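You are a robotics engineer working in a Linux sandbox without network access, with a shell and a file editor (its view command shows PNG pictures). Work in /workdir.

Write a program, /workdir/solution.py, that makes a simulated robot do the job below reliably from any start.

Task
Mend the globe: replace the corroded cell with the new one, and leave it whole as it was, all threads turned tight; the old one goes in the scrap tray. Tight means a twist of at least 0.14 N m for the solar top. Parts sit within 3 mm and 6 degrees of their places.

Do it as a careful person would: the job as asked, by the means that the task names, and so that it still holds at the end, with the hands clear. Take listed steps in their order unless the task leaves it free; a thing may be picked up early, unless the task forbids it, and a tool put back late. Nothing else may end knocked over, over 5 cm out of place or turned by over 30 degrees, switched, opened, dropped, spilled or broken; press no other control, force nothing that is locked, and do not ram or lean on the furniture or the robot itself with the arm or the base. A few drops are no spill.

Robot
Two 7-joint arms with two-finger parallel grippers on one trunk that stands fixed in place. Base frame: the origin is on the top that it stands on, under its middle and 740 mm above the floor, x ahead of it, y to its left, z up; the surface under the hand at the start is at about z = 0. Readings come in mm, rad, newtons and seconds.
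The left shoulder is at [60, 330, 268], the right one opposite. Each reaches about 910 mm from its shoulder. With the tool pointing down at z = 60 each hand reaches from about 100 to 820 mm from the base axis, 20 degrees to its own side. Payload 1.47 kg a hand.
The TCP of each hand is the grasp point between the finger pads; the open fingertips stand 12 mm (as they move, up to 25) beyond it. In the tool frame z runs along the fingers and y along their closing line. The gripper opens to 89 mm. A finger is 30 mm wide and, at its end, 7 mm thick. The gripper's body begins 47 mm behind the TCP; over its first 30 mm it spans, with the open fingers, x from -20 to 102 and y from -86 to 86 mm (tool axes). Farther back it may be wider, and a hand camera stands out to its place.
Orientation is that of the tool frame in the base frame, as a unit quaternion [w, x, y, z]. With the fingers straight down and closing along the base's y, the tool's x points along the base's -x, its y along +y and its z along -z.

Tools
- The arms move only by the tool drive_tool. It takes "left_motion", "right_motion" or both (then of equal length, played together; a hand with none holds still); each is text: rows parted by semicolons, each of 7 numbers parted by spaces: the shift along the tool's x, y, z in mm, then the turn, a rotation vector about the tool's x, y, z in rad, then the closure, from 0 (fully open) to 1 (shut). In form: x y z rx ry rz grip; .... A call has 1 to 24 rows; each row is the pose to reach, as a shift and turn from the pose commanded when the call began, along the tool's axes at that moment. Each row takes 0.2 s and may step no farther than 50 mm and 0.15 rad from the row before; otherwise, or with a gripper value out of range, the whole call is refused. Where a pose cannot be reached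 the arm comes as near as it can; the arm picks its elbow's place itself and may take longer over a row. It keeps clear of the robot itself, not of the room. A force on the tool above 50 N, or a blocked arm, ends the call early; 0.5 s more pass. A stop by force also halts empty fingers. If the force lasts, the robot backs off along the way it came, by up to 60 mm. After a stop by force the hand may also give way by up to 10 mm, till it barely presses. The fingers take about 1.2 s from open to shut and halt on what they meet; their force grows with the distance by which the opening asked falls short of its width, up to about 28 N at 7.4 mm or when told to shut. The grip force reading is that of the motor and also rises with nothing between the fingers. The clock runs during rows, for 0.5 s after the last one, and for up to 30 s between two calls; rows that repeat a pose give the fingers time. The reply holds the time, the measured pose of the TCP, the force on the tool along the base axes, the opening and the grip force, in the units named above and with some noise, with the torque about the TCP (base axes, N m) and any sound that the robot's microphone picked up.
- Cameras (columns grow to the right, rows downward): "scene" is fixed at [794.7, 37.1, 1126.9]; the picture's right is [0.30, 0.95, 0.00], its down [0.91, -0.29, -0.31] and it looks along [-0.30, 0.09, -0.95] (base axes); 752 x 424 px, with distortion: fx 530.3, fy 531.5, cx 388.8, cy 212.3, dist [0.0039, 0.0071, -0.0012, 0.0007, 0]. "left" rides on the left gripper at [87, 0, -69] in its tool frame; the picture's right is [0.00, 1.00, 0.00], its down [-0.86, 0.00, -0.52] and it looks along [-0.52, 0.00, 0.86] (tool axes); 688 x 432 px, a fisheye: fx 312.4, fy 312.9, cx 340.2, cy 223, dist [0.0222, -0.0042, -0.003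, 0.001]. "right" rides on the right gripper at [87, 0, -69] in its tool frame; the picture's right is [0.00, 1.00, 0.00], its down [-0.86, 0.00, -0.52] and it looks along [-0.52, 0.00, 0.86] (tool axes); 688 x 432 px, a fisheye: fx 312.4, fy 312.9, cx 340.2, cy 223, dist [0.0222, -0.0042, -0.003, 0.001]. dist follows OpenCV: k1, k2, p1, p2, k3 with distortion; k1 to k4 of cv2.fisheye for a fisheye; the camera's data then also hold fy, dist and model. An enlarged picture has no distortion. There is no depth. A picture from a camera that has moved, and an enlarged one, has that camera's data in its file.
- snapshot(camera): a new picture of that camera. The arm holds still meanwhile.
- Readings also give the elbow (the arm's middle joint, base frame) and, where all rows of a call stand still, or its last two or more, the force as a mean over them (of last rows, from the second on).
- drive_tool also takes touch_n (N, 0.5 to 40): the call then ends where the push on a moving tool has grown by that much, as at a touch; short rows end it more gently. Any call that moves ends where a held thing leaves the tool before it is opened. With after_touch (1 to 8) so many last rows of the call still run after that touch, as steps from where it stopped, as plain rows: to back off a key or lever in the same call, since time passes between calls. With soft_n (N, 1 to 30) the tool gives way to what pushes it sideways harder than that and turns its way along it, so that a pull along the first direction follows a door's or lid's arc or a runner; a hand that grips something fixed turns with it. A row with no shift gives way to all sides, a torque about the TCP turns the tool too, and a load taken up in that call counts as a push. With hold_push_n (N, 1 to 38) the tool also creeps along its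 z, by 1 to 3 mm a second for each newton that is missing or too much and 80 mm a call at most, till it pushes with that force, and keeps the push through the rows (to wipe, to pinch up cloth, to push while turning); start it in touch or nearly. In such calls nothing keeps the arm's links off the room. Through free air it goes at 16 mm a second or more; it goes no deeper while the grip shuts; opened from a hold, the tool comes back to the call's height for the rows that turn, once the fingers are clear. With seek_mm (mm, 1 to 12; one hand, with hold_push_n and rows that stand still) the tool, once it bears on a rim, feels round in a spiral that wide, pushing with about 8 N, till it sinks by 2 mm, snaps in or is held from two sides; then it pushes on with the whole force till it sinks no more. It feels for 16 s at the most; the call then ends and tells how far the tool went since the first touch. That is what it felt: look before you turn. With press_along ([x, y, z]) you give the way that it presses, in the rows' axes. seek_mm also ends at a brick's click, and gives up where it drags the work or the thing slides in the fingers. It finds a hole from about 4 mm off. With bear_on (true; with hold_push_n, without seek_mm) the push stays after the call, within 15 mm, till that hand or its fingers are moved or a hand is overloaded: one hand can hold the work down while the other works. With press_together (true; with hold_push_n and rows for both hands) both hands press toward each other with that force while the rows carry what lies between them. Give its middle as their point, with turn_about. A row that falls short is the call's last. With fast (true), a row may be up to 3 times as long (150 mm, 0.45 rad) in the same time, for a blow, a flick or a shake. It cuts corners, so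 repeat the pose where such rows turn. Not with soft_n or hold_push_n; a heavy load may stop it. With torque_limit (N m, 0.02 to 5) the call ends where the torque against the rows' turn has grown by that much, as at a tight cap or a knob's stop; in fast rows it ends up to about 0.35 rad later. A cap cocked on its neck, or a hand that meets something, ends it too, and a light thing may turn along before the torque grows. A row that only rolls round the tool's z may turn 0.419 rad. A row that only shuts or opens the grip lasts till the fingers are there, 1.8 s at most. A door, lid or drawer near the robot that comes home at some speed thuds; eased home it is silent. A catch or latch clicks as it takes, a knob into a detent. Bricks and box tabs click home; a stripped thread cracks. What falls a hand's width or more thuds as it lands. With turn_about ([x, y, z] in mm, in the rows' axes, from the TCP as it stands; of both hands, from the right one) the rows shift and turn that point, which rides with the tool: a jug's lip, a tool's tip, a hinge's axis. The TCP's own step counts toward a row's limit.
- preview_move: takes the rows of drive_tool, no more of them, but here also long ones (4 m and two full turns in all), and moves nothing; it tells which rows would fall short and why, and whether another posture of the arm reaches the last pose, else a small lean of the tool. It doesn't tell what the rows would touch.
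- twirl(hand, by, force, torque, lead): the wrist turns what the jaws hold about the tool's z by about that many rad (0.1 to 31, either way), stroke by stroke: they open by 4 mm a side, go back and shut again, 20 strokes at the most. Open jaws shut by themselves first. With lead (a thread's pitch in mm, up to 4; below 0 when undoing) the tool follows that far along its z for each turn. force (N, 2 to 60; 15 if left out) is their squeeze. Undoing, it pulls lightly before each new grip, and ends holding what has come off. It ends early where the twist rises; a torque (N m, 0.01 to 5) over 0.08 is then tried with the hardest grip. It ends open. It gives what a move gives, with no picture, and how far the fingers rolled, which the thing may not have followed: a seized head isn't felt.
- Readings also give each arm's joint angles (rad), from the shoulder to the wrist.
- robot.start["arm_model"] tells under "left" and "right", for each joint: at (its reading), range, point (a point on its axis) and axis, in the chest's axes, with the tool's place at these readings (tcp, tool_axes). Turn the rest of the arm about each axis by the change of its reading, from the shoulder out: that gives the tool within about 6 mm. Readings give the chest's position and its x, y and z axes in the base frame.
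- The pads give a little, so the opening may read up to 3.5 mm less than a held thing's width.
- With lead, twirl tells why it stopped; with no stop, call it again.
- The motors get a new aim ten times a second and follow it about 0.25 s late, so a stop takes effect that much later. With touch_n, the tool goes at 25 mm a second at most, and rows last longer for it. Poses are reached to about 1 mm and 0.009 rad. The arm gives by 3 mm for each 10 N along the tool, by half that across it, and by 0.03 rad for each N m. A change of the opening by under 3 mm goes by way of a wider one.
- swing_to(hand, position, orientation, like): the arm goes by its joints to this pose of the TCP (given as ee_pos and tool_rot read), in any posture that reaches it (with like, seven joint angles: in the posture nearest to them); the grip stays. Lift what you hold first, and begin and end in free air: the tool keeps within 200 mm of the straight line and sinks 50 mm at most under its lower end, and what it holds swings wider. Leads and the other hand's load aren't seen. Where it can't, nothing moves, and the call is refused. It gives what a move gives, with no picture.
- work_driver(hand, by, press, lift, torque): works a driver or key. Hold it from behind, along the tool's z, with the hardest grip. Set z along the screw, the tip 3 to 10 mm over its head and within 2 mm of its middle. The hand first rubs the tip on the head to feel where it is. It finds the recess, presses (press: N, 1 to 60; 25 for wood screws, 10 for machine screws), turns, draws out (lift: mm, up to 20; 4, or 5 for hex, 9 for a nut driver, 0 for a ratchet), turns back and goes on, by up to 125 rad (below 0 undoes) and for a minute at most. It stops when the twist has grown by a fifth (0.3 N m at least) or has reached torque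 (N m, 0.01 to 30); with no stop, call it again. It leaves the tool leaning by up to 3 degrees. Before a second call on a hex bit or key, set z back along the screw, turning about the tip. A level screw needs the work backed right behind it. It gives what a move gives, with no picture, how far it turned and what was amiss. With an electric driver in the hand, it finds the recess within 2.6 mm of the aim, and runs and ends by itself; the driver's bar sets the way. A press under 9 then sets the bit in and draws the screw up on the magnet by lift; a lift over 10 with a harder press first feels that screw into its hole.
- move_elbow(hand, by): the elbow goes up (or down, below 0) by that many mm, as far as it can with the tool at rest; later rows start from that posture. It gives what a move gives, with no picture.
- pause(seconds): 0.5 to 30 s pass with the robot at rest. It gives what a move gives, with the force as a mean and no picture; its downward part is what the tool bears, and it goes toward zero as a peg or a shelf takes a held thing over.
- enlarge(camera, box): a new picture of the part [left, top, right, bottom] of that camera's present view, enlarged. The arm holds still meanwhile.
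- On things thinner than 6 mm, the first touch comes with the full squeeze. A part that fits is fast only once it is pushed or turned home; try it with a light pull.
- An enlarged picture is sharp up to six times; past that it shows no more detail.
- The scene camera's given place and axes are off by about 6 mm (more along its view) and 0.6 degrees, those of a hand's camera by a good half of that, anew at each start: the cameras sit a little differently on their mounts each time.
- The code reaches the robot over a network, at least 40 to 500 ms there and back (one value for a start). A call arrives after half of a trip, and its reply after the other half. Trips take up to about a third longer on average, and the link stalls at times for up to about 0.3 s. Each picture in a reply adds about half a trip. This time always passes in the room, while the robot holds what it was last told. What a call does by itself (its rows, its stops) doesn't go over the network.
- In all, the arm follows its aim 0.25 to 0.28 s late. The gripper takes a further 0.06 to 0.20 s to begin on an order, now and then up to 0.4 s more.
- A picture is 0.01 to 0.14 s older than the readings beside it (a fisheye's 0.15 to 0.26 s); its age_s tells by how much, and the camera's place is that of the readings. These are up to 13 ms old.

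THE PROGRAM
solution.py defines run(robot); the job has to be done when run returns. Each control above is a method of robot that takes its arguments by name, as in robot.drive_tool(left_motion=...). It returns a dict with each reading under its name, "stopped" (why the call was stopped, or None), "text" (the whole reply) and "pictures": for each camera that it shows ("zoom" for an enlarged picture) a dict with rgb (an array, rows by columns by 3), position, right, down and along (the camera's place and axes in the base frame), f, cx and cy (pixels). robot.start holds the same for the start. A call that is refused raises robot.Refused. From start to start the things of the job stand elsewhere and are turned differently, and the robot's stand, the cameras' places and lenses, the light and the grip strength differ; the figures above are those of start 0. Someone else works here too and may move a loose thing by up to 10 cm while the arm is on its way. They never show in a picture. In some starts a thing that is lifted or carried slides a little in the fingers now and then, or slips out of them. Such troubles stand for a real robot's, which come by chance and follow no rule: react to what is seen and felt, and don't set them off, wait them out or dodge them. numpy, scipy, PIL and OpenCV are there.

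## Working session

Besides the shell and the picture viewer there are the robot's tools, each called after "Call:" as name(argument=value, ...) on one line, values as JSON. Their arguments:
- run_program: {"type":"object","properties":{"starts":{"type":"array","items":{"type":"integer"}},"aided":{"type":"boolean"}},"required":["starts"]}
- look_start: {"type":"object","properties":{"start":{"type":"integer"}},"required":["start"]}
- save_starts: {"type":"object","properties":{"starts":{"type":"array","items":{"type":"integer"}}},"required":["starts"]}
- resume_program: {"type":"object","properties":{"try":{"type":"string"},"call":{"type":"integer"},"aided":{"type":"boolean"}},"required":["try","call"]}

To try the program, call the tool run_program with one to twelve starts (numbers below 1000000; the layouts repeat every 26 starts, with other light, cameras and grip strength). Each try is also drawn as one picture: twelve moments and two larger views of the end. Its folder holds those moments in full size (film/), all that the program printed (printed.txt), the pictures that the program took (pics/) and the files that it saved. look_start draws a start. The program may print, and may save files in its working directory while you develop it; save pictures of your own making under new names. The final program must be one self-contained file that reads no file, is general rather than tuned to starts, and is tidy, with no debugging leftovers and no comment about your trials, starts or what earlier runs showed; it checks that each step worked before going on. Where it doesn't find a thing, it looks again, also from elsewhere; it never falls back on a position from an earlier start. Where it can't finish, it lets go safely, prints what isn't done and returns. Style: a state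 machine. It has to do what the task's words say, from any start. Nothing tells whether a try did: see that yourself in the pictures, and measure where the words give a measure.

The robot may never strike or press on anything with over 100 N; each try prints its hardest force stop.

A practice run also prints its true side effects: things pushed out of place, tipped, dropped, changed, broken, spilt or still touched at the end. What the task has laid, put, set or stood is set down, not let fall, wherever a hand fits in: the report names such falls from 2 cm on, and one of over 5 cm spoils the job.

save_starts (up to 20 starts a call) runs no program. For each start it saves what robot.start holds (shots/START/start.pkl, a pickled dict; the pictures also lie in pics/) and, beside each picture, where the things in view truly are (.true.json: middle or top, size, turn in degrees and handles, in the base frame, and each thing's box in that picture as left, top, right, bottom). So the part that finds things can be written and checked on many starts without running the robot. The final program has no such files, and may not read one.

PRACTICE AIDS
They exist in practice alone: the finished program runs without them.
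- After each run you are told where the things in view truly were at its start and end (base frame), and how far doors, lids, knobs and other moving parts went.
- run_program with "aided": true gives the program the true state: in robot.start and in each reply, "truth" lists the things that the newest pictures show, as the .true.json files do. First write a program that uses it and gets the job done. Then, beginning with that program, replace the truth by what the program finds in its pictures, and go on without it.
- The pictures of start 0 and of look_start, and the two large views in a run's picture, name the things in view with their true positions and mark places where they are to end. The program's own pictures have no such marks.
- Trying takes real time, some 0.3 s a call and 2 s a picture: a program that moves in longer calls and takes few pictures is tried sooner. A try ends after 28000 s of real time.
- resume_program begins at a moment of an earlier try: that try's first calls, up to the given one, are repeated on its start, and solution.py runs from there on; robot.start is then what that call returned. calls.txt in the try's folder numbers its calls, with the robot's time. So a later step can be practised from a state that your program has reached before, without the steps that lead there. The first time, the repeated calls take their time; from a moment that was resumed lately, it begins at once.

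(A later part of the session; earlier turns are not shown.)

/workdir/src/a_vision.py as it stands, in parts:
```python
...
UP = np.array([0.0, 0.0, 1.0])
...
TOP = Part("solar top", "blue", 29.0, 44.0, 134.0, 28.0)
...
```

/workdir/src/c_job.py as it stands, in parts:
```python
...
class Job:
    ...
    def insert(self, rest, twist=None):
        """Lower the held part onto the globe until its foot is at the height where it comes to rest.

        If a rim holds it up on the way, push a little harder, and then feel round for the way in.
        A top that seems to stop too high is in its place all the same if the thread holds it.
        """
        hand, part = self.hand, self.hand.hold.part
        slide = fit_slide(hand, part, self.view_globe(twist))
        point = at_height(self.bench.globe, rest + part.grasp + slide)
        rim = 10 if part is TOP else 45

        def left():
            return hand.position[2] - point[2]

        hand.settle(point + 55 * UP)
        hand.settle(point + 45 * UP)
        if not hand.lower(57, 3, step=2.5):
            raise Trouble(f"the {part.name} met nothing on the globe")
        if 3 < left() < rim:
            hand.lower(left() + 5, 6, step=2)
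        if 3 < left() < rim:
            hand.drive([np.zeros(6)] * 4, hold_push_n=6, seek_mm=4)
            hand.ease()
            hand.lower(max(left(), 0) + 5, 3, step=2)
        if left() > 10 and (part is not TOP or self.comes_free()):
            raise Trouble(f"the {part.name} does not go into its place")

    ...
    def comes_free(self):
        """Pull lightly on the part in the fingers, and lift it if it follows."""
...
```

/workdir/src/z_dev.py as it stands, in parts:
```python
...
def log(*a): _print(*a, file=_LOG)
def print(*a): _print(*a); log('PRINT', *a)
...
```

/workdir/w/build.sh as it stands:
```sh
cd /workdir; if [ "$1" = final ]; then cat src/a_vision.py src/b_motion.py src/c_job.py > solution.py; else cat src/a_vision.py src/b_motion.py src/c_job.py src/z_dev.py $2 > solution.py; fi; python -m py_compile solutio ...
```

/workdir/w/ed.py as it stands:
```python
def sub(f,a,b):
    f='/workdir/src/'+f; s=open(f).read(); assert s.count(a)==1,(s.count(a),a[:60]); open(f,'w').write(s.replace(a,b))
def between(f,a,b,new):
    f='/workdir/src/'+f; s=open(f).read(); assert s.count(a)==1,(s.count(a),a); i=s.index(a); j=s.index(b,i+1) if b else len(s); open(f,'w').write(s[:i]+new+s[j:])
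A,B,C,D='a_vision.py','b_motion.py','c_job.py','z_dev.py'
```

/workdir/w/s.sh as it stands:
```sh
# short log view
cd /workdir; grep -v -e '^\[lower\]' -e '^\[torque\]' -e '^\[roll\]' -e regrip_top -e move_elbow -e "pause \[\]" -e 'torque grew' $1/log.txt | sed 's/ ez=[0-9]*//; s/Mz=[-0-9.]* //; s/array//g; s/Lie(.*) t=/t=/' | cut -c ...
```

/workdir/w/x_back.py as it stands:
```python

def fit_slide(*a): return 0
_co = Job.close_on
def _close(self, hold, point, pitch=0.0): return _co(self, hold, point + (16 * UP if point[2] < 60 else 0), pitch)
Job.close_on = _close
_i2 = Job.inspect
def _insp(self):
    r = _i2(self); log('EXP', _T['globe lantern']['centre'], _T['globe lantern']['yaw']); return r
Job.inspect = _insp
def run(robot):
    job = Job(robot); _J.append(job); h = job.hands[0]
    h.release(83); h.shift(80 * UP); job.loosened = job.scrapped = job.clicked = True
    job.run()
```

```bash
cd /workdir; grep -v -e ' 0.4 ->' -e '^\[torque' -e survey runs/051_start284/log.txt | sed 's/ ez=[0-9]*//; s/array//g; s/Lie(.*) t=/t=/' | cut -c1-150
```

```text
[calibrate] -> None t=561.1 r p=[474.5  38.2 251.3] b=-1.98 F=[-0.6 -0.7  0.5] Mz=0.03 w=88.6 ERR scrap tray [-3.84  1.48] mount=[-2.33 -0.31 -7.92] [
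[inspect] -> take_off_top t=567.4 r p=[459.5   2.4 250.8] b=-0.12 F=[ 0.3  1.3 -0.1] Mz=-0.04 w=89.0 ERR globe lantern [-0.41  0.41] g=[486.59  16.41]
EXP [487.0, 16.0, 72.0] -12.0
[close_on] ('solar top', 58.0, 28.0, 0.0) [486.59  16.41 162.  ] 0.0 -> None t=588.5 r p=[486.   16.3 162.7] b=-1.40 F=[-2.4 -2.2  0.4] Mz=-0.01 w=57.
[roll] 0.8 0.06 -> False t=592.1 r p=[486.5  16.5 162.3] b=-2.20 F=[-0.7 -2.3  4.9] Mz=0.02 w=57.5 
[roll] -0.4 0.05 -> False t=594.6 r p=[486.2  16.4 162.5] b=-1.80 F=[-2.7 -2.7  5.9] Mz=-0.03 w=57.5 
[roll] -2.8 0.3 -> False t=597.5 r p=[486.9  15.6 162.9] b=1.00 F=[-2.8 -3.6  4.7] Mz=-0.04 w=57.5 
[roll] -1.196535874210146 0.3 -> False t=599.2 r p=[487.3  16.1 162.9] b=2.20 F=[ 0.  -1.5  3.3] Mz=-0.01 w=57.5 
[regrip_top] -2.2 -> None t=615.8 r p=[487.1  16.8 163.1] b=-2.19 F=[0.4 0.  0.7] Mz=-0.03 w=57.2 
[roll] -0.4 0.05 -> False t=618.2 r p=[486.7  16.9 163. ] b=-1.79 F=[-3.6 -2.1  5.8] Mz=-0.05 w=57.2 
[roll] -2.8 0.3 -> False t=621.1 r p=[487.1  15.3 162.9] b=1.01 F=[-0.8 -3.   3.8] Mz=-0.03 w=57.2 
[roll] -1.1902515701127276 0.3 -> False t=623.0 r p=[487.6  16.2 163.2] b=2.20 F=[-0.1 -3.   2.8] Mz=0.0 w=57.2 
[regrip_top] -2.2 -> None t=636.9 r p=[486.9  16.5 163.7] b=-2.19 F=[0.5 0.2 1.2] Mz=0.02 w=57.7 
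[roll] -0.4 0.05 -> False t=639.4 r p=[486.9  16.5 163.6] b=-1.80 F=[-1.3 -1.6  5.8] Mz=-0.03 w=57.7 
[roll] -2.8 0.3 -> False t=642.3 r p=[486.8  16.1 163.6] b=1.00 F=[-1.1 -3.   4.6] Mz=-0.01 w=57.7 
[roll] -1.2001884890931982 0.3 -> False t=644.3 r p=[487.1  16.3 163.6] b=2.21 F=[ 0.6 -3.8  3.6] Mz=-0.03 w=57.7 
[comes_free] -> True t=665.2 r p=[486.   15.4 227. ] b=2.21 F=[-0.4 -0.1 -1.7] Mz=0.03 w=57.7 
[lower] 75 3 -> True t=674.7 r p=[ 540.  -179.1   24.9] b=0.85 F=[-0.1 -0.8  0.2] Mz=-0.03 w=57.7 
[set_down] [ 540. -180.    0.] -> None t=680.5 r p=[ 539.7 -179.    84. ] b=0.85 F=[ 0.2  0.3 -0.1] Mz=0.0 w=82.3 
[inspect] -> put_on_top t=685.2 r p=[480.4 -12.  250.7] b=0.73 F=[-0.4 -0.7  0.4] Mz=-0.02 w=82.3 ERR globe lantern [-0.34  0.26] g=[486.66  16.26] cr
EXP [487.0, 16.0, 72.0] -12.0
[examine] solar top [ 540. -180.   22.] -> t=698.1 r p=[ 538.2 -175.8   84.1] b=0.48 F=[-0.5 -0.3  0.7] Mz=-0.03 w=88.4 ERR solar top [-0.6   1.13  0.
   ROOM solar top 50.8 globe 50.8
[close_on] ('solar top', 58.0, 28.0, 0.0) [ 539.4  -178.87   44.  ] 0.0 -> None t=715.4 r p=[ 539.6 -179.    43.8] b=0.48 F=[-0.4 -0.2  0.4] Mz=0.0 w=
[lower] 57 3 -> True t=736.8 r p=[487.7  16.9 186.5] b=2.21 F=[-0.2  0.8  0.1] Mz=0.01 w=57.1 
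[comes_free] -> True t=757.3 r p=[487.9  16.1 250.5] b=2.21 F=[ 0.5  0.8 -0.1] Mz=0.02 w=57.1 
PRINT put_on_top: the solar top does not go into its place
[lower] 75 3 -> True t=766.6 r p=[ 488.8 -191.2   43.7] b=2.08 F=[-0.2  1.   1.1] Mz=0.01 w=57.1 
[set_down] [ 490. -190.    0.] -> None t=772.5 r p=[ 487.5 -189.1  103.6] b=2.07 F=[ 0.2 -0.4 -0.7] Mz=-0.01 w=83.2 
[recover] -> None t=772.5 r p=[ 487.5 -189.1  103.6] b=2.07 F=[ 0.2 -0.4 -0.7] Mz=-0.01 w=83.2 
[inspect] -> put_on_top t=777.3 r p=[511.6  -6.3 249.2] b=1.71 F=[ 0.3  0.2 -0.5] Mz=0.0 w=83.2 ERR globe lantern [-0.19  0.81] g=[486.81  16.81] crow
EXP [487.0, 16.0, 72.0] -12.0
[examine] solar top [ 490. -190.   22.] -> t=791.7 r p=[ 485.8 -187.6   80.4] b=0.48 F=[0.5 0.2 0. ] Mz=-0.02 w=88.5 ERR solar top [-0.77  0.18  0.  ]
   ROOM solar top 60.4 globe 60.4
[close_on] ('solar top', 58.0, 28.0, 0.0) [ 488.23 -190.82   44.  ] 0.0 -> None t=809.6 r p=[ 488.2 -191.5   44.4] b=0.48 F=[0.6 0.3 1.1] Mz=0.01 w=57
[lower] 57 3 -> True t=833.2 r p=[485.8  16.3 188.2] b=2.19 F=[ 0.4 -0.5 -0.8] Mz=0.01 w=57.4 
[comes_free] -> True t=853.8 r p=[486.8  16.2 253.4] b=2.20 F=[0.7 0.5 0. ] Mz=0.0 w=57.4 
PRINT put_on_top: the solar top does not go into its place
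[lower] 75 3 -> True t=864.5 r p=[ 581.5 -209.8   44.4] b=0.98 F=[-0.1 -0.5  0.6] Mz=0.05 w=57.4 
[set_down] [ 580. -210.    0.] -> None t=870.3 r p=[ 580.5 -209.8  104.5] b=0.98 F=[ 0.3 -0.5  0.3] Mz=0.02 w=83.4 
[recover] -> None t=870.3 r p=[ 580.5 -209.8  104.5] b=0.98 F=[ 0.3 -0.5  0.3] Mz=0.02 w=83.4 
[inspect] -> put_on_top t=875.1 r p=[486.2 -15.8 250.4] b=0.86 F=[-0.3  0.2  0.5] Mz=-0.03 w=83.4 ERR globe lantern [-0.09  0.65] g=[486.91  16.65] cr
EXP [487.0, 16.0, 72.0] -12.0
[examine] solar top [ 580. -210.   22.] -> t=888.1 r p=[ 584.3 -206.1   84.2] b=0.85 F=[-0.3  0.4 -0.6] Mz=0.01 w=88.4 ERR solar top [0.38 0.88 0.  ] 
   ROOM solar top 67.0 globe 99.5
[close_on] ('solar top', 58.0, 28.0, 0.0) [ 580.38 -209.12   44.  ] 0.0 -> None t=905.6 r p=[ 579.9 -209.    44.3] b=0.85 F=[-0.2 -0.3 -0.3] Mz=-0.03 
[lower] 57 3 -> True t=927.6 r p=[487.2  17.1 186.8] b=2.20 F=[ 0.2 -0.2 -0.5] Mz=0.01 w=57.7 
[comes_free] -> True t=948.3 r p=[486.8  17.2 250.7] b=2.20 F=[ 0.2 -0.5  0.2] Mz=-0.02 w=57.7 
PRINT put_on_top: the solar top does not go into its place
[lower] 75 3 -> True t=959.1 r p=[ 540.4 -180.4   44.1] b=0.85 F=[-0.8  0.   0.5] Mz=0.01 w=57.7 
[set_down] [ 540. -180.    0.] -> None t=964.8 r p=[ 539.1 -180.5  101.9] b=0.85 F=[ 0.2  0.5 -0.5] Mz=0.0 w=83.0 
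[recover] -> None t=964.8 r p=[ 539.1 -180.5  101.9] b=0.85 F=[ 0.2  0.5 -0.5] Mz=0.0 w=83.0 
[inspect] -> put_on_top t=969.4 r p=[477.6 -10.8 250.2] b=0.49 F=[ 0.  -0.3 -0.6] Mz=-0.02 w=83.0 ERR globe lantern [-0.02  0.43] g=[486.98  16.43] cr
EXP [487.0, 16.0, 72.0] -12.0
[examine] solar top [ 540. -180.   22.] -> t=982.0 r p=[ 541.4 -178.8   84. ] b=0.37 F=[-0.4  0.7  0. ] Mz=-0.03 w=88.9 ERR solar top [-0.44  0.79  0.
   ROOM solar top 48.3 globe 48.3
[close_on] ('solar top', 58.0, 28.0, 0.0) [ 539.56 -180.21   44.  ] 0.0 -> None t=995.2 r p=[ 540.1 -180.5   44.5] b=0.37 F=[ 0.  -0.5  0.1] Mz=0.01 w
[lower] 57 3 -> True t=1016.4 r p=[487.7  17.2 187.9] b=2.20 F=[-0.6 -0.5  0. ] Mz=-0.02 w=57.7 
[comes_free] -> True t=1037.0 r p=[488.6  16.  251.1] b=2.20 F=[ 0.1 -0.8  0.2] Mz=-0.01 w=57.7 
PRINT put_on_top: the solar top does not go into its place
[lower] 75 3 -> True t=1046.2 r p=[ 489.2 -191.2   44.5] b=2.08 F=[ 0.7 -0.8  1.4] Mz=0.01 w=57.7 
[set_down] [ 490. -190.    0.] -> None t=1052.2 r p=[ 489.1 -192.2  104.5] b=2.09 F=[0.7 0.2 0.1] Mz=-0.02 w=83.2 
[recover] -> None t=1052.2 r p=[ 489.1 -192.2  104.5] b=2.09 F=[0.7 0.2 0.1] Mz=-0.02 w=83.2 
[inspect] -> put_on_top t=1057.0 r p=[514.4   6.4 251.5] b=2.07 F=[ 0.6 -0.4  0.8] Mz=-0.05 w=83.2 ERR globe lantern [0.12 0.7 ] g=[487.12  16.7 ] cro
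EXP [487.0, 16.0, 72.0] -12.0
[examine] solar top [ 490. -190.   22.] -> t=1073.0 r p=[ 488.5 -190.    83.6] b=0.48 F=[0.  0.  0.1] Mz=0.01 w=88.8 ERR solar top [-0.69  0.29  0.  ]
   ROOM solar top 60.7 globe 60.7
[close_on] ('solar top', 58.0, 28.0, 0.0) [ 489.31 -190.71   44.  ] 0.0 -> None t=1085.9 r p=[ 490.1 -191.6   43.7] b=0.50 F=[ 0.   0.3 -0.1] Mz=0.01 
[lower] 57 3 -> True t=1109.5 r p=[486.6  15.8 188.4] b=2.20 F=[-1.2 -1.4  1.1] Mz=0.02 w=57.3 
[comes_free] -> True t=1130.2 r p=[487.9  17.6 252.3] b=2.19 F=[-0.8 -0.2 -1. ] Mz=0.05 w=57.3 
PRINT put_on_top: the solar top does not go into its place
[lower] 75 3 -> True t=1140.0 r p=[ 579.4 -209.9   50. ] b=1.34 F=[ 0.1 -0.1 -0.5] Mz=0.0 w=57.3 
[set_down] [ 580. -210.    0.] -> None t=1145.8 r p=[ 579.7 -208.7  112.8] b=1.34 F=[ 0.3  0.  -0.3] Mz=0.02 w=82.9 
[recover] -> None t=1145.8 r p=[ 579.7 -208.7  112.8] b=1.34 F=[ 0.3  0.  -0.3] Mz=0.02 w=82.9 
[inspect] -> put_on_top t=1150.5 r p=[490.2 -11.9 248.4] b=0.98 F=[0.5 0.5 0.9] Mz=0.04 w=82.9 ERR globe lantern [-0.25  0.44] g=[486.75  16.44] crown
EXP [487.0, 16.0, 72.0] -11.0
[examine] solar top [ 580. -210.   22.] -> t=1163.5 r p=[ 577.  -206.7   85. ] b=0.85 F=[ 0.8 -0.3 -0.2] Mz=-0.01 w=88.8 ERR solar top [-0.88  0.47  0
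   ROOM solar top 67.0 globe 99.3
[close_on] ('solar top', 58.0, 28.0, 0.0) [ 579.12 -209.53   44.  ] 0.0 -> None t=1180.8 r p=[ 578.1 -210.1   43.6] b=0.86 F=[ 0.5  0.2 -0.1] Mz=0.0 w
[lower] 57 3 -> True t=1204.3 r p=[487.4  15.  182.4] b=2.21 F=[-0.3  0.5  0.4] Mz=-0.04 w=56.6 
[comes_free] -> True t=1225.0 r p=[486.9  16.5 246.9] b=2.21 F=[-0.5  0.3 -0.3] Mz=-0.01 w=56.6 
PRINT put_on_top: the solar top does not go into its place
[lower] 75 3 -> True t=1235.8 r p=[ 540.2 -179.9   43.9] b=0.86 F=[-0.6  0.   0.4] Mz=0.0 w=56.6 
[set_down] [ 540. -180.    0.] -> None t=1241.8 r p=[ 540.2 -178.8  105.2] b=0.86 F=[0.2 0.4 0.1] Mz=-0.03 w=83.4 
[recover] -> None t=1241.8 r p=[ 540.2 -178.8  105.2] b=0.86 F=[0.2 0.4 0.1] Mz=-0.03 w=83.4 
[inspect] -> put_on_top t=1246.4 r p=[475.2  -9.4 251.1] b=0.48 F=[ 0.9 -0.9  0.2] Mz=0.0 w=83.4 ERR globe lantern [-0.5   0.81] g=[486.5   15.81] cro
EXP [487.0, 15.0, 72.0] -12.0
PRINT Not finished: the solar top is not screwed tight
```

```bash
cd /workdir; python - <<'E'
import sys; sys.path.insert(0,'w')
from ed import *
sub(C,"rim = 10 if part is TOP else 45","rim = 27 if part is TOP else 45")
s=open('w/x_back.py').read()
s=s.replace("def _close(self, hold, point, pitch=0.0): return _co(self, hold, point + (16 * UP if point[2] < 60 else 0), pitch)",
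"_N = [0, 0, 0, 0, 16, 16]\ndef _close(self, hold, point, pitch=0.0): return _co(self, hold, point + (_N.pop() * UP if point[2] < 60 else 0), pitch)")
s=s.replace("job.loosened = job.scrapped","job.scrapped")
open('w/x_back.py','w').write(s)
E
sh w/build.sh dev w/x_back.py
```

```text
1702 solution.py
```

Call:
resume_program(try="046_start284", call=285, aided=true)

```text
start 284: the program ran to its end; ended at 1144 s after 337 calls; force stops 0; side effects: none; picture: runs/052_start284/film.png
truly, at the start (base frame, mm): globe lantern middle [486.0, 16.0, 72.0], turned -11.0 degrees; new cell middle [705.0, -102.0, 33.0], turned -8.0 degrees; solar top middle [486.0, 16.0, 156.0], turned -11.0 degrees; scrap tray top [276.0, -88.0, 4.0], turned 1.0 degrees; scrap tray middle [276.0, -88.0, 14.0], turned 1.0 degrees
truly, at the end (base frame, mm): globe lantern middle [487.0, 23.0, 72.0], turned 13.0 degrees; solar top middle [487.0, 23.0, 156.0], turned -77.0 degrees; corroded cell middle [275.0, -88.0, 29.0], turned -73.0 degrees; scrap tray top [276.0, -88.0, 4.0], turned 1.0 degrees
put_on_top: the solar top does not go into its place
put_on_top: the solar top does not go into its place
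put_on_top: the solar top does not go into its place
The globe is mended: new cell in, cap clicked home, top tight, old cell in the tray.
```

```bash
cd /workdir; grep -v -e ' 0.4 ->' -e '^\[torque' -e survey -e ROOM -e examine -e '0.06 0.02' runs/052_start284/log.txt | sed 's/ ez=[0-9]*//; s/array//g; s/Lie(.*) t=/t=/' | cut -c1-120
```

```text
[calibrate] -> None t=561.1 r p=[474.6  38.5 251.4] b=-1.98 F=[ 0.7  0.1 -0.1] Mz=0.0 w=89.1 ERR scrap tray [-3.16  1.09
[inspect] -> take_off_top t=567.4 r p=[459.5   2.4 250.7] b=-0.12 F=[-0.6  0.2 -0.7] Mz=0.01 w=88.4 ERR globe lantern [-
EXP [487.0, 16.0, 72.0] -12.0
[close_on] ('solar top', 58.0, 28.0, 0.0) [486.89  16.35 162.  ] 0.0 -> None t=587.5 r p=[486.6  15.9 161.6] b=-2.20 F=[
[roll] -0.4 0.05 -> False t=590.0 r p=[486.   16.9 161.2] b=-1.82 F=[-2.6  0.9  5. ] Mz=-0.6 w=58.2 
[comes_free] -> True t=610.7 r p=[485.6  16.5 224.9] b=-1.80 F=[ 0.7 -0.5 -0.4] Mz=0.02 w=58.2 
[lower] 75 3 -> True t=619.7 r p=[ 541.4 -179.4   22.8] b=0.00 F=[-0.3  0.1 -0.2] Mz=0.01 w=57.5 
[set_down] [ 540. -180.    0.] -> None t=625.7 r p=[ 540.6 -182.6   80.5] b=0.01 F=[-0.6 -0.3  0.4] Mz=0.0 w=82.8 
[inspect] -> put_on_top t=630.7 r p=[464.7  -0.5 253.5] b=-0.00 F=[-0.9 -0.5  0.2] Mz=0.01 w=82.8 ERR globe lantern [-0.
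EXP [488.0, 13.0, 72.0] 2.0
[close_on] ('solar top', 58.0, 28.0, 0.0) [ 543.79 -178.48   44.  ] 0.0 -> None t=656.3 r p=[ 544.1 -178.4   44.6] b=0.0
[lower] 57 3 -> True t=682.0 r p=[487.4  13.3 183.4] b=2.21 F=[-3.3 -2.   1. ] Mz=-0.03 w=57.1 
[lower] 21.900000000000006 6 -> True t=683.5 r p=[487.4  13.3 183.4] b=2.21 F=[-0.4 -0.4  0.1] Mz=-0.05 w=57.1 
    > 701.1 drive_tool ['the right tool went since the first touch: [-1.1, -0.2, -0.1]']
[lower] 21.69999999999999 3 -> True t=705.1 r p=[486.2  13.2 183.2] b=2.24 F=[0.4 0.4 1.1] Mz=-0.06 w=57.1 
[comes_free] -> True t=725.6 r p=[486.7  12.4 246.6] b=2.23 F=[-0.1  0.1  0. ] Mz=0.03 w=57.1 
PRINT put_on_top: the solar top does not go into its place
[lower] 75 3 -> True t=734.8 r p=[ 490.3 -190.7   44.6] b=2.20 F=[-0.9  0.1  0.9] Mz=-0.01 w=57.1 
[set_down] [ 490. -190.    0.] -> None t=740.9 r p=[ 490.  -190.5  105.6] b=2.20 F=[ 0.1  0.5 -0.2] Mz=-0.01 w=83.1 
[recover] -> None t=740.9 r p=[ 490.  -190.5  105.6] b=2.20 F=[ 0.1  0.5 -0.2] Mz=-0.01 w=83.1 
[inspect] -> put_on_top t=745.7 r p=[514.3   0.4 248.4] b=2.08 F=[ 1.   0.  -0.2] Mz=-0.01 w=83.1 ERR globe lantern [0.5
EXP [486.0, 13.0, 72.0] 4.0
[close_on] ('solar top', 58.0, 28.0, 0.0) [ 491.08 -190.53   44.  ] 0.0 -> None t=776.0 r p=[ 491.2 -190.2   43.3] b=2.0
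[lower] 57 3 -> True t=797.7 r p=[487.1  14.1 186. ] b=2.20 F=[-0.6  0.4 -1.2] Mz=0.0 w=56.9 
[lower] 24.5 6 -> True t=799.6 r p=[486.3  13.4 181.8] b=2.20 F=[-1.4 -0.2  0.1] Mz=0.01 w=56.9 
    > 817.1 drive_tool ['the right tool went since the first touch: [1.0, -0.6, 0.1]']
[lower] 20.5 3 -> True t=821.1 r p=[487.8  13.4 181.7] b=2.17 F=[ 0.9  2.3 -0.2] Mz=-0.06 w=56.9 
[comes_free] -> True t=841.8 r p=[487.6  11.6 245.8] b=2.17 F=[-0.8  0.4 -0.8] Mz=-0.01 w=56.9 
PRINT put_on_top: the solar top does not go into its place
[lower] 75 3 -> True t=851.1 r p=[ 580.8 -208.8   43.3] b=2.08 F=[ 0.   1.4 -0.6] Mz=0.0 w=56.9 
[set_down] [ 580. -210.    0.] -> None t=857.1 r p=[ 579.9 -210.8  105.9] b=2.08 F=[-0.2  0.5 -0.1] Mz=-0.02 w=83.3 
[recover] -> None t=857.1 r p=[ 579.9 -210.8  105.9] b=2.08 F=[-0.2  0.5 -0.1] Mz=-0.02 w=83.3 
[inspect] -> put_on_top t=861.9 r p=[514.6   3.5 247.5] b=2.07 F=[-0.1  0.1 -1.3] Mz=0.0 w=83.3 ERR globe lantern [-0.12
EXP [488.0, 13.0, 72.0] 4.0
[close_on] ('solar top', 58.0, 28.0, 0.0) [ 580.68 -209.73   28.  ] 0.0 -> None t=889.8 r p=[ 581.8 -209.5   28.6] b=0.9
[lower] 57 3 -> True t=910.9 r p=[486.3  13.6 181.5] b=2.20 F=[ 0.4 -1.2 -1.9] Mz=0.0 w=56.7 
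[lower] 20.0 6 -> True t=912.6 r p=[486.4  13.8 181.6] b=2.20 F=[ 0.2 -0.9 -0.1] Mz=0.01 w=56.7 
    > 920.5 drive_tool ['the right tool went since the first touch: [-0.9, -2.7, 1.4]', 'stopped in row 4 (right hand): 
[lower] 20.900000000000006 3 -> True t=924.4 r p=[485.9  11.9 182.1] b=2.21 F=[0.9 2.4 0.7] Mz=0.0 w=56.7 
[comes_free] -> True t=945.0 r p=[485.3   8.9 247.8] b=2.22 F=[ 0.4 -0.5  0. ] Mz=0.01 w=56.7 
PRINT put_on_top: the solar top does not go into its place
[lower] 75 3 -> True t=957.8 r p=[ 540.9 -180.7   42.5] b=0.12 F=[ 0.4 -0.1  0.5] Mz=-0.01 w=56.7 
[set_down] [ 540. -180.    0.] -> None t=963.7 r p=[ 538.2 -181.5  103.3] b=0.12 F=[0.5 0.6 0.6] Mz=-0.03 w=83.1 
[recover] -> None t=963.7 r p=[ 538.2 -181.5  103.3] b=0.12 F=[0.5 0.6 0.6] Mz=-0.03 w=83.1 
[inspect] -> put_on_top t=968.3 r p=[465.1  -3.1 250. ] b=-0.00 F=[-0.3  0.4  0.5] Mz=0.02 w=83.1 ERR globe lantern [0.4
EXP [487.0, 13.0, 72.0] 3.0
[close_on] ('solar top', 58.0, 28.0, 0.0) [ 538.4  -179.93   28.  ] 0.0 -> None t=996.0 r p=[ 538.  -180.    28.4] b=-0.
[lower] 57 3 -> True t=1021.7 r p=[488.6  13.4 171.6] b=2.20 F=[-1.  -0.6  0.1] Mz=0.0 w=57.3 
[lower] 10.099999999999994 6 -> True t=1023.5 r p=[488.3  13.5 171.5] b=2.20 F=[-0.5 -0.3 -0.4] Mz=-0.01 w=57.3 
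    > 1037.8 drive_tool ['the right tool went since the first touch: [-1.8, 10.3, 0.5]']
[lower] 5.5 3 -> True t=1041.9 r p=[487.6  22.3 166.7] b=2.18 F=[ 2.1 -0.1 -0.4] Mz=0.02 w=57.3 
[insert] 138.5 2.2 -> None t=1041.9 r p=[487.6  22.3 166.7] b=2.18 F=[ 2.1 -0.1 -0.4] Mz=0.02 w=57.3 
[roll] 2.8 0.28 -> False t=1044.8 r p=[486.   22.5 165.5] b=-0.62 F=[-0.8 -2.6  2.3] Mz=0.01 w=57.3 
[roll] 1.0787754394229023 0.28 -> False t=1050.7 r p=[486.5  23.6 164.9] b=-1.70 F=[ 0.1 -1.6  4.2] Mz=0.05 w=57.3 
[regrip_top] 2.2 -> None t=1072.3 r p=[486.5  23.2 165.3] b=2.20 F=[ 0.6 -2.6  0.9] Mz=0.06 w=57.7 
[roll] 2.8 0.28 -> False t=1075.2 r p=[487.6  22.8 163.9] b=-0.60 F=[-0.2 -4.   4.7] Mz=0.05 w=57.7 
[roll] 1.0960478213110711 0.12 -> False t=1082.3 r p=[487.4  22.  163.3] b=-1.70 F=[-1.1 -4.2  4.3] Mz=0.01 w=57.7 
[regrip_top] 2.2 -> None t=1102.4 r p=[486.8  23.  163.2] b=2.20 F=[-0.6 -0.2  1.3] Mz=0.01 w=57.5 
    > 1105.6 drive_tool ['stopped in row 12 (right hand): the torque grew by the amount asked; the commanded pose is now
[roll] 2.8 0.12 -> True t=1105.6 r p=[487.1  23.2 162.6] b=1.04 F=[-0.3  0.   1. ] Mz=-0.08 w=57.5 
[screw_down] -> True t=1128.2 r p=[487.4  23.5 162.2] b=0.81 F=[-2.9 -3.3  9.3] Mz=0.18 w=57.5 
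[inspect] -> finish t=1137.5 r p=[480.5  -4.9 250.6] b=0.73 F=[ 0.1 -0.4  0.4] Mz=0.0 w=83.0 ERR globe lantern [0.46 0.9
EXP [487.0, 23.0, 72.0] 13.0
PRINT The globe is mended: new cell in, cap clicked home, top tight, old cell in the tray.
```

```bash
cd /workdir; python - <<'E'
import glob,re,numpy as np
n=0; rim=0
for f in sorted(glob.glob('runs/0[0-4]*/log.txt')):
    L=open(f).read().split('\n')
    for i,l in enumerate(L):
        if l.startswith('[insert] 138.5'):
            n+=1; j=i-1; ev=[]
            while L[j].startswith(('[lower','    >')):
                m=re.search(r'p=\[(.*?)\]',L[j]); ev.insert(0, m[1].split()[2] if m else 'seek'+(re.search(r'touch: (\[.*?\])',L[j]) or [0,'?'])[1]); j-=1
            nxt=[re.search(r'p=\[(.*?)\]',x)[1].split()[2] for x in L[i+1:i+5] if x.startswith('[roll')]
            if len(ev)>1 or ev and float(ev[0])>169.5: rim+=1; print(f[5:-8],ev,'then',nxt[:1])
print(n,rim)
E
```

```text
016_start17 ['167.3', 'seek[-2.2, -0.6, 0.7]', '167.4'] then ['166.2']
016_start8 ['172.2', 'seek[1.8, -0.1, -4.8]', '166.7'] then ['166.2']
021_start27 ['171.4', 'seek[-0.3, 1.9, -0.3]', '166.3'] then ['165.']
021_start28 ['171.5', 'seek[-1.2, -0.7, -4.6]', '166.9'] then ['165.4']
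021_start30 ['183.1', 'seek[0.2, 0.6, 0.0]', '178.8'] then ['177.4']
021_start6 ['172.8', 'seek[2.0, 0.5, -5.2]', '167.4'] then ['166.']
022_start101 ['172.7', 'seek[-1.5, -0.5, -5.5]', '167.'] then ['165.7']
022_start109 ['171.1', 'seek[1.8, 0.0, -4.3]', '166.2'] then ['165.5']
024_start55 ['171.9', '171.8', 'seek[0.2, -1.4, -4.8]', '166.7'] then ['165.6']
024_start59 ['171.2', '166.4'] then ['165.2']
025_start52 ['182.9', '181.9', 'seek[-1.5, -2.7, -5.1]', '176.6'] then ['175.3']
025_start58 ['172.', '172.2', 'seek[2.0, -0.5, -3.9]', '167.1'] then ['166.2']
025_start67 ['172.4', '172.', 'seek[-0.6, -0.1, -4.3]', '166.9'] then ['166.']
026_start63 ['171.7', '166.7'] then ['165.5']
026_start70 ['169.8', '167.'] then ['165.7']
026_start72 ['171.5', '166.'] then ['164.8']
028_start112 ['170.7', '166.3'] then ['165.1']
028_start116 ['171.4', '171.1', 'seek[-0.3, -1.3, -4.2]', '166.8'] then ['165.4']
028_start118 ['171.1', '166.9'] then ['165.5']
028_start123 ['170.6', '166.3'] then ['165.']
029_start124 ['170.4', '166.3'] then ['165.2']
029_start126 ['170.8', '170.8', 'seek[-1.4, -0.9, -4.1]', '166.2'] then ['164.9']
029_start129 ['170.6', '166.3'] then ['165.1']
029_start133 ['173.2', '173.1', 'seek[2.2, 0.0, -5.1]', '167.7'] then ['166.5']
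032_start133 ['172.2', '172.', 'seek[2.9, 1.5, -5.3]', '167.1'] then ['165.9']
033_start136 ['173.'] then ['168.9']
033_start170 ['170.7', '166.6'] then ['165.5']
033_start188 ['170.4', '167.'] then ['165.2']
034_start143 ['170.9', '166.8'] then ['165.8']
034_start145 ['170.5', '166.6'] then ['165.4']
034_start146 ['170.9', '166.6'] then ['165.3']
034_start148 ['176.9', '171.4'] then ['170.1']
034_start149 ['170.9', '171.8', 'seek[4.2, 1.9, -0.1]', '166.5'] then ['165.3']
034_start151 ['172.5', '172.3', 'seek[-3.1, 0.4, -5.4]', '167.1'] then ['165.9']
038_start220 ['171.2', '167.2'] then ['165.8']
039_start220 ['seek?', 'seek?', 'seek?', 'seek?', 'seek?', 'seek?', 'seek?', '166.'] then ['165.']
040_start220 ['171.', '166.9'] then ['165.8']
043_start77 ['171.3', '166.5'] then ['165.2']
92 38
```

```bash
cd /workdir; python - <<'E'
import sys; sys.path.insert(0,'w')
from ed import *
sub(C,"rim = 27 if part is TOP else 45","rim, leeway = (25, 25) if part is TOP else (45, 10)")
sub(C,"if left() > 10 and (part is not TOP or self.comes_free()):","if left() > leeway:")
sub(C,"A top that seems to stop too high is in its place all the same if the thread holds it.","The top has more leeway than the others, since screwing it down shows whether it sits right.")
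E
sh w/build.sh dev w/x_back.py
```

```text
1702 solution.py
```

Call:
resume_program(try="046_start284", call=285, aided=true)

```text
start 284: the program ran to its end; ended at 820 s after 167 calls; force stops 0; side effects: none; picture: runs/053_start284/film.png
truly, at the start (base frame, mm): globe lantern middle [486.0, 16.0, 72.0], turned -11.0 degrees; new cell middle [705.0, -102.0, 33.0], turned -8.0 degrees; solar top middle [486.0, 16.0, 156.0], turned -11.0 degrees; scrap tray top [276.0, -88.0, 4.0], turned 1.0 degrees; scrap tray middle [276.0, -88.0, 14.0], turned 1.0 degrees
truly, at the end (base frame, mm): globe lantern middle [487.0, 19.0, 72.0], turned 5.0 degrees; solar top middle [487.0, 19.0, 156.0], turned -161.0 degrees; corroded cell middle [275.0, -88.0, 29.0], turned -73.0 degrees; scrap tray top [276.0, -88.0, 4.0], turned 1.0 degrees
The globe is mended: new cell in, cap clicked home, top tight, old cell in the tray.
```

```bash
cd /workdir; grep -v -e ' 0.4 ->' -e '^\[torque' -e survey -e ROOM -e examine -e '0.06 0.02' runs/053_start284/log.txt | sed 's/ ez=[0-9]*//; s/array//g; s/Lie(.*) t=/t=/' | cut -c1-120 | tail -22; sh w/build.sh dev
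```

```text
[set_down] [ 540. -180.    0.] -> None t=624.4 r p=[ 541.1 -180.5   84.1] b=-0.00 F=[ 0.3  0.1 -0.5] Mz=-0.01 w=82.5 
[inspect] -> put_on_top t=629.2 r p=[463.7   0.  247.6] b=-0.01 F=[ 0.3 -0.8 -0.6] Mz=-0.03 w=82.5 ERR globe lantern [0.
EXP [487.0, 18.0, 72.0] 3.0
[close_on] ('solar top', 58.0, 28.0, 0.0) [ 540.06 -180.44   44.  ] 0.0 -> None t=654.7 r p=[ 540.4 -180.3   43.9] b=-0.
[lower] 57 3 -> True t=680.9 r p=[487.3  18.  182.4] b=2.21 F=[-0.3  0.   0.2] Mz=0.01 w=57.7 
[lower] 20.900000000000006 6 -> True t=682.2 r p=[487.3  18.  182.4] b=2.21 F=[-0.4  0.4  0. ] Mz=-0.02 w=57.7 
    > 699.7 drive_tool ['the right tool went since the first touch: [-0.3, -0.1, -0.3]']
[lower] 20.69999999999999 3 -> True t=703.8 r p=[487.   17.9 182.2] b=2.20 F=[ 1.5  2.5 -0.7] Mz=0.02 w=57.7 
[insert] 138.5 2.2 -> None t=703.8 r p=[487.   17.9 182.2] b=2.20 F=[ 1.5  2.5 -0.7] Mz=0.02 w=57.7 
[regrip_top] 2.2 -> None t=717.4 r p=[486.2  18.5 166.4] b=2.20 F=[-0.1 -0.4  0.5] Mz=0.01 w=57.5 
[roll] 2.8 0.28 -> False t=720.4 r p=[487.4  18.3 165.1] b=-0.59 F=[-0.4 -1.6  5.1] Mz=0.03 w=57.5 
[roll] 1.106255934012375 0.28 -> False t=726.1 r p=[487.1  17.9 164.6] b=-1.70 F=[ 0.3 -1.2  4.5] Mz=-0.01 w=57.5 
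[regrip_top] 2.2 -> None t=748.1 r p=[486.2  18.4 164. ] b=2.20 F=[ 3.1 -1.1  0.6] Mz=-0.01 w=57.1 
[roll] 2.8 0.28 -> False t=751.0 r p=[487.5  18.4 162.6] b=-0.61 F=[ 2.6 -1.7  4.6] Mz=0.0 w=57.1 
[roll] 1.093984058756961 0.12 -> False t=758.0 r p=[487.1  17.9 162.1] b=-1.69 F=[ 1.8 -2.2  3.4] Mz=0.02 w=57.1 
[regrip_top] 2.2 -> None t=779.0 r p=[487.9  18.3 162.8] b=2.20 F=[-2.5 -3.5  1. ] Mz=-0.02 w=56.9 
    > 782.5 drive_tool ['stopped in row 13 (right hand): the torque grew by the amount asked; the commanded pose is now 
[roll] 2.8 0.12 -> True t=782.5 r p=[487.   17.5 161.9] b=0.86 F=[ 0.1  0.4 -0.5] Mz=-0.09 w=56.9 
[screw_down] -> True t=805.1 r p=[487.   17.7 161.8] b=0.64 F=[-3.1 -3.8  8.9] Mz=0.23 w=56.9 
[inspect] -> finish t=814.3 r p=[472.4  -9.3 247.5] b=0.48 F=[-0.1  0.  -0.6] Mz=0.0 w=83.0 ERR globe lantern [0.44 0.85
EXP [487.0, 19.0, 72.0] 5.0
PRINT The globe is mended: new cell in, cap clicked home, top tight, old cell in the tray.
1688 solution.py
```

Call:
run_program(starts=[324,284,402,403,404,405,406,407,408,409,410,411])

```text
start 324: the program ran to its end; ended at 534 s after 318 calls; force stops 0; side effects: none; picture: runs/054_start324/film.png
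truly, at the start (base frame, mm): globe lantern middle [284.0, 69.0, 72.0], turned 25.0 degrees; new cell middle [411.0, 195.0, 33.0], turned -123.0 degrees; solar top middle [284.0, 69.0, 156.0], turned 25.0 degrees; scrap tray top [129.0, -61.0, 4.0], turned 54.0 degrees; globe lantern leaflet middle [365.0, 488.0, 133.0], turned 55.0 degrees; cell board middle [423.0, 239.0, 12.0], turned 40.0 degrees
truly, at the end (base frame, mm): globe lantern middle [284.0, 69.0, 72.0], turned 24.0 degrees; new cell middle [285.0, 69.0, 139.0], turned -123.0 degrees; solar top middle [284.0, 69.0, 156.0], turned -39.0 degrees; corroded cell middle [129.0, -61.0, 29.0], turned 40.0 degrees; scrap tray top [129.0, -61.0, 4.0], turned 54.0 degrees; globe lantern leaflet middle [365.0, 488.0, 133.0], turned 55.0 degrees; cell board middle [423.0, 239.0, 12.0], turned 40.0 degrees
The globe is mended: new cell in, cap clicked home, top tight, old cell in the tray.

start 284: the program ran to its end; ended at 641 s after 360 calls; force stops 0; side effects: none; picture: runs/054_start284/film.png
truly, at the start (base frame, mm): globe lantern middle [486.0, 16.0, 72.0], turned -11.0 degrees; new cell middle [705.0, -102.0, 33.0], turned -8.0 degrees; solar top middle [486.0, 16.0, 156.0], turned -11.0 degrees; scrap tray top [276.0, -88.0, 4.0], turned 1.0 degrees; scrap tray middle [276.0, -88.0, 14.0], turned 1.0 degrees
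truly, at the end (base frame, mm): globe lantern middle [487.0, 15.0, 72.0], turned -11.0 degrees; solar top middle [487.0, 15.0, 156.0], turned -40.0 degrees; corroded cell middle [276.0, -87.0, 29.0], turned -44.0 degrees; scrap tray top [276.0, -88.0, 4.0], turned 1.0 degrees
The globe is mended: new cell in, cap clicked home, top tight, old cell in the tray.

start 402: the program ran to its end; ended at 488 s after 348 calls; force stops 0; side effects: none; picture: runs/054_start402/film.png
truly, at the start (base frame, mm): globe lantern middle [284.0, 69.0, 72.0], turned 25.0 degrees; new cell middle [411.0, 195.0, 33.0], turned -123.0 degrees; solar top middle [284.0, 69.0, 156.0], turned 25.0 degrees; scrap tray top [129.0, -61.0, 4.0], turned 54.0 degrees; globe lantern leaflet middle [365.0, 488.0, 133.0], turned 55.0 degrees; cell board middle [423.0, 239.0, 12.0], turned 40.0 degrees; scrap tray middle [129.0, -61.0, 14.0], turned 54.0 degrees
truly, at the end (base frame, mm): globe lantern middle [285.0, 70.0, 72.0], turned 26.0 degrees; new cell middle [286.0, 70.0, 139.0], turned -126.0 degrees; solar top middle [285.0, 70.0, 156.0], turned -43.0 degrees; corroded cell middle [127.0, -61.0, 29.0], turned 41.0 degrees; scrap tray top [129.0, -61.0, 4.0], turned 54.0 degrees; globe lantern leaflet middle [365.0, 488.0, 133.0], turned 55.0 degrees; cell board middle [423.0, 239.0, 12.0], turned 40.0 degrees
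The globe is mended: new cell in, cap clicked home, top tight, old cell in the tray.

start 403: the program ran to its end; ended at 510 s after 340 calls; force stops 0; side effects: none; picture: runs/054_start403/film.png
truly, at the start (base frame, mm): globe lantern middle [317.0, 28.0, 72.0], turned 32.0 degrees; new cell middle [189.0, 117.0, 25.0], turned 33.0 degrees; solar top middle [317.0, 28.0, 156.0], turned 32.0 degrees; scrap tray top [137.0, -38.0, 4.0], turned 46.0 degrees; cell board middle [491.0, 260.0, 12.0], turned 26.0 degrees; globe lantern leaflet middle [380.0, 481.0, 133.0], turned 48.0 degrees
truly, at the end (base frame, mm): globe lantern middle [316.0, 28.0, 72.0], turned 32.0 degrees; new cell middle [316.0, 28.0, 139.0], turned 165.0 degrees; contact cap middle [316.0, 28.0, 157.0], turned 15.0 degrees; solar top middle [316.0, 28.0, 156.0], turned -46.0 degrees; corroded cell middle [134.0, -37.0, 29.0], turned 17.0 degrees; scrap tray top [137.0, -38.0, 4.0], turned 46.0 degrees; globe lantern leaflet middle [380.0, 481.0, 133.0], turned 48.0 degrees; cell board middle [491.0, 260.0, 12.0], turned 26.0 degrees
The globe is mended: new cell in, cap clicked home, top tight, old cell in the tray.

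start 404: the program ran to its end; ended at 626 s after 397 calls; force stops 0; side effects: none; picture: runs/054_start404/film.png
truly, at the start (base frame, mm): globe lantern middle [155.0, 153.0, 72.0], turned 107.0 degrees; new cell middle [317.0, 116.0, 25.0], turned 49.0 degrees; solar top middle [155.0, 153.0, 156.0], turned 107.0 degrees; scrap tray top [116.0, -87.0, 4.0], turned 50.0 degrees; globe lantern leaflet middle [322.0, 504.0, 133.0], turned 58.0 degrees; cell board middle [407.0, 194.0, 12.0], turned 44.0 degrees
truly, at the end (base frame, mm): globe lantern middle [157.0, 150.0, 72.0], turned 104.0 degrees; solar top middle [157.0, 150.0, 156.0], turned 75.0 degrees; corroded cell middle [117.0, -83.0, 29.0], turned 103.0 degrees; scrap tray top [116.0, -87.0, 4.0], turned 50.0 degrees; globe lantern leaflet middle [322.0, 504.0, 133.0], turned 58.0 degrees; cell board middle [407.0, 194.0, 12.0], turned 44.0 degrees
scrap_old_cell: the corroded cell is left for the other hand
scrap_old_cell: the corroded cell slipped out of the hand
The globe is mended: new cell in, cap clicked home, top tight, old cell in the tray.

start 405: the program ran to its end; ended at 578 s after 329 calls; force stops 0; side effects: none; picture: runs/054_start405/film.png
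truly, at the start (base frame, mm): globe lantern middle [176.0, -41.0, 72.0], turned -78.0 degrees; new cell middle [289.0, -136.0, 25.0], turned -9.0 degrees; solar top middle [176.0, -41.0, 156.0], turned -78.0 degrees; scrap tray top [192.0, 140.0, 4.0], turned -92.0 degrees; globe lantern leaflet middle [428.0, -429.0, 133.0], turned -94.0 degrees; cell board middle [204.0, -283.0, 12.0], turned -65.0 degrees; scrap tray middle [192.0, 140.0, 14.0], turned -92.0 degrees
truly, at the end (base frame, mm): globe lantern middle [176.0, -41.0, 72.0], turned -78.0 degrees; new cell middle [175.0, -41.0, 139.0], turned 109.0 degrees; contact cap middle [176.0, -41.0, 157.0], turned -39.0 degrees; solar top middle [176.0, -41.0, 156.0], turned -47.0 degrees; corroded cell middle [192.0, 141.0, 29.0], turned -123.0 degrees; scrap tray top [192.0, 140.0, 4.0], turned -92.0 degrees; globe lantern leaflet middle [428.0, -429.0, 133.0], turned -94.0 degrees; cell board middle [204.0, -283.0, 12.0], turned -65.0 degrees
The globe is mended: new cell in, cap clicked home, top tight, old cell in the tray.

start 406: the program ran to its end; ended at 530 s after 308 calls; force stops 0; side effects: none; picture: runs/054_start406/film.png
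truly, at the start (base frame, mm): globe lantern middle [479.0, -53.0, 72.0], turned -48.0 degrees; new cell middle [600.0, 81.0, 25.0], turned -122.0 degrees; solar top middle [479.0, -53.0, 156.0], turned -48.0 degrees; scrap tray top [259.0, -34.0, 4.0], turned -21.0 degrees; scrap tray middle [259.0, -34.0, 14.0], turned -21.0 degrees
truly, at the end (base frame, mm): globe lantern middle [479.0, -53.0, 72.0], turned -48.0 degrees; solar top middle [479.0, -53.0, 156.0], turned -48.0 degrees; corroded cell middle [258.0, -33.0, 29.0], turned -32.0 degrees; scrap tray top [259.0, -34.0, 4.0], turned -21.0 degrees
The globe is mended: new cell in, cap clicked home, top tight, old cell in the tray.

start 407: the program ran to its end; ended at 479 s after 319 calls; force stops 0; side effects: none; picture: runs/054_start407/film.png
truly, at the start (base frame, mm): globe lantern middle [267.0, -1.0, 72.0], turned 68.0 degrees; new cell middle [441.0, 143.0, 33.0], turned 131.0 degrees; solar top middle [267.0, -1.0, 156.0], turned 68.0 degrees; scrap tray top [99.0, -114.0, 4.0], turned 34.0 degrees; globe lantern leaflet middle [369.0, 409.0, 133.0], turned 38.0 degrees; cell board middle [398.0, 162.0, 12.0], turned 44.0 degrees
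truly, at the end (base frame, mm): globe lantern middle [268.0, -1.0, 72.0], turned 67.0 degrees; new cell middle [268.0, -1.0, 139.0], turned -146.0 degrees; solar top middle [268.0, -1.0, 156.0], turned 21.0 degrees; corroded cell middle [99.0, -114.0, 29.0], turned 41.0 degrees; scrap tray top [99.0, -114.0, 4.0], turned 34.0 degrees; globe lantern leaflet middle [369.0, 409.0, 133.0], turned 38.0 degrees
The globe is mended: new cell in, cap clicked home, top tight, old cell in the tray.

start 408: the program ran to its end; ended at 584 s after 354 calls; force stops 0; side effects: none; picture: runs/054_start408/film.png
truly, at the start (base frame, mm): globe lantern middle [453.0, -30.0, 72.0], turned 43.0 degrees; new cell middle [617.0, 125.0, 25.0], turned -17.0 degrees; solar top middle [453.0, -30.0, 156.0], turned 43.0 degrees; scrap tray top [226.0, -74.0, 4.0], turned 65.0 degrees; cell board middle [543.0, 254.0, 12.0], turned 17.0 degrees; scrap tray middle [226.0, -74.0, 14.0], turned 65.0 degrees
truly, at the end (base frame, mm): globe lantern middle [454.0, -29.0, 72.0], turned 43.0 degrees; contact cap middle [454.0, -29.0, 157.0], turned -62.0 degrees; solar top middle [454.0, -29.0, 156.0], turned -29.0 degrees; corroded cell middle [225.0, -74.0, 29.0], turned 65.0 degrees; scrap tray top [226.0, -74.0, 4.0], turned 65.0 degrees; globe lantern leaflet middle [495.0, 515.0, 133.0], turned 53.0 degrees
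The globe is mended: new cell in, cap clicked home, top tight, old cell in the tray.

start 409: the program ran to its end; ended at 477 s after 331 calls; force stops 0; side effects: none; picture: runs/054_start409/film.png
truly, at the start (base frame, mm): globe lantern middle [358.0, 172.0, 72.0], turned 48.0 degrees; new cell middle [415.0, 22.0, 25.0], turned 175.0 degrees; solar top middle [358.0, 172.0, 156.0], turned 48.0 degrees; scrap tray top [229.0, -24.0, 4.0], turned 69.0 degrees; globe lantern leaflet middle [485.0, 513.0, 133.0], turned 42.0 degrees; scrap tray middle [229.0, -24.0, 14.0], turned 69.0 degrees; cell board middle [587.0, 208.0, 12.0], turned 27.0 degrees
truly, at the end (base frame, mm): globe lantern middle [360.0, 171.0, 72.0], turned 45.0 degrees; solar top middle [360.0, 171.0, 156.0], turned -3.0 degrees; corroded cell middle [228.0, -23.0, 29.0], turned 3.0 degrees; scrap tray top [229.0, -24.0, 4.0], turned 69.0 degrees; globe lantern leaflet middle [485.0, 513.0, 133.0], turned 42.0 degrees
The globe is mended: new cell in, cap clicked home, top tight, old cell in the tray.

start 410: the program ran to its end; ended at 502 s after 318 calls; force stops 0; side effects: none; picture: runs/054_start410/film.png
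truly, at the start (base frame, mm): globe lantern middle [312.0, 44.0, 72.0], turned -12.0 degrees; new cell middle [350.0, 187.0, 25.0], turned -72.0 degrees; solar top middle [312.0, 44.0, 156.0], turned -12.0 degrees; scrap tray top [144.0, -76.0, 4.0], turned 58.0 degrees; scrap tray middle [144.0, -76.0, 14.0], turned 58.0 degrees; cell board middle [507.0, 204.0, 12.0], turned 74.0 degrees; globe lantern leaflet middle [356.0, 483.0, 133.0], turned 52.0 degrees
truly, at the end (base frame, mm): globe lantern middle [312.0, 44.0, 72.0], turned -12.0 degrees; new cell middle [312.0, 45.0, 139.0], turned -77.0 degrees; solar top middle [312.0, 44.0, 156.0], turned -66.0 degrees; corroded cell middle [145.0, -77.0, 29.0], turned -39.0 degrees; scrap tray top [144.0, -76.0, 4.0], turned 58.0 degrees; globe lantern leaflet middle [356.0, 483.0, 133.0], turned 52.0 degrees
The globe is mended: new cell in, cap clicked home, top tight, old cell in the tray.

start 411: the program ran to its end; ended at 508 s after 328 calls; force stops 0; side effects: none; picture: runs/054_start411/film.png
truly, at the start (base frame, mm): globe lantern middle [508.0, -191.0, 72.0], turned -36.0 degrees; new cell middle [560.0, -29.0, 25.0], turned -180.0 degrees; solar top middle [508.0, -191.0, 156.0], turned -36.0 degrees; scrap tray top [277.0, -27.0, 4.0], turned -33.0 degrees; scrap tray middle [277.0, -27.0, 14.0], turned -33.0 degrees; globe lantern leaflet middle [806.0, 136.0, 133.0], turned -4.0 degrees
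truly, at the end (base frame, mm): globe lantern middle [508.0, -191.0, 72.0], turned -37.0 degrees; solar top middle [508.0, -191.0, 156.0], turned -67.0 degrees; corroded cell middle [280.0, -28.0, 29.0], turned -6.0 degrees; scrap tray top [277.0, -27.0, 4.0], turned -33.0 degrees
The globe is mended: new cell in, cap clicked home, top tight, old cell in the tray.
```

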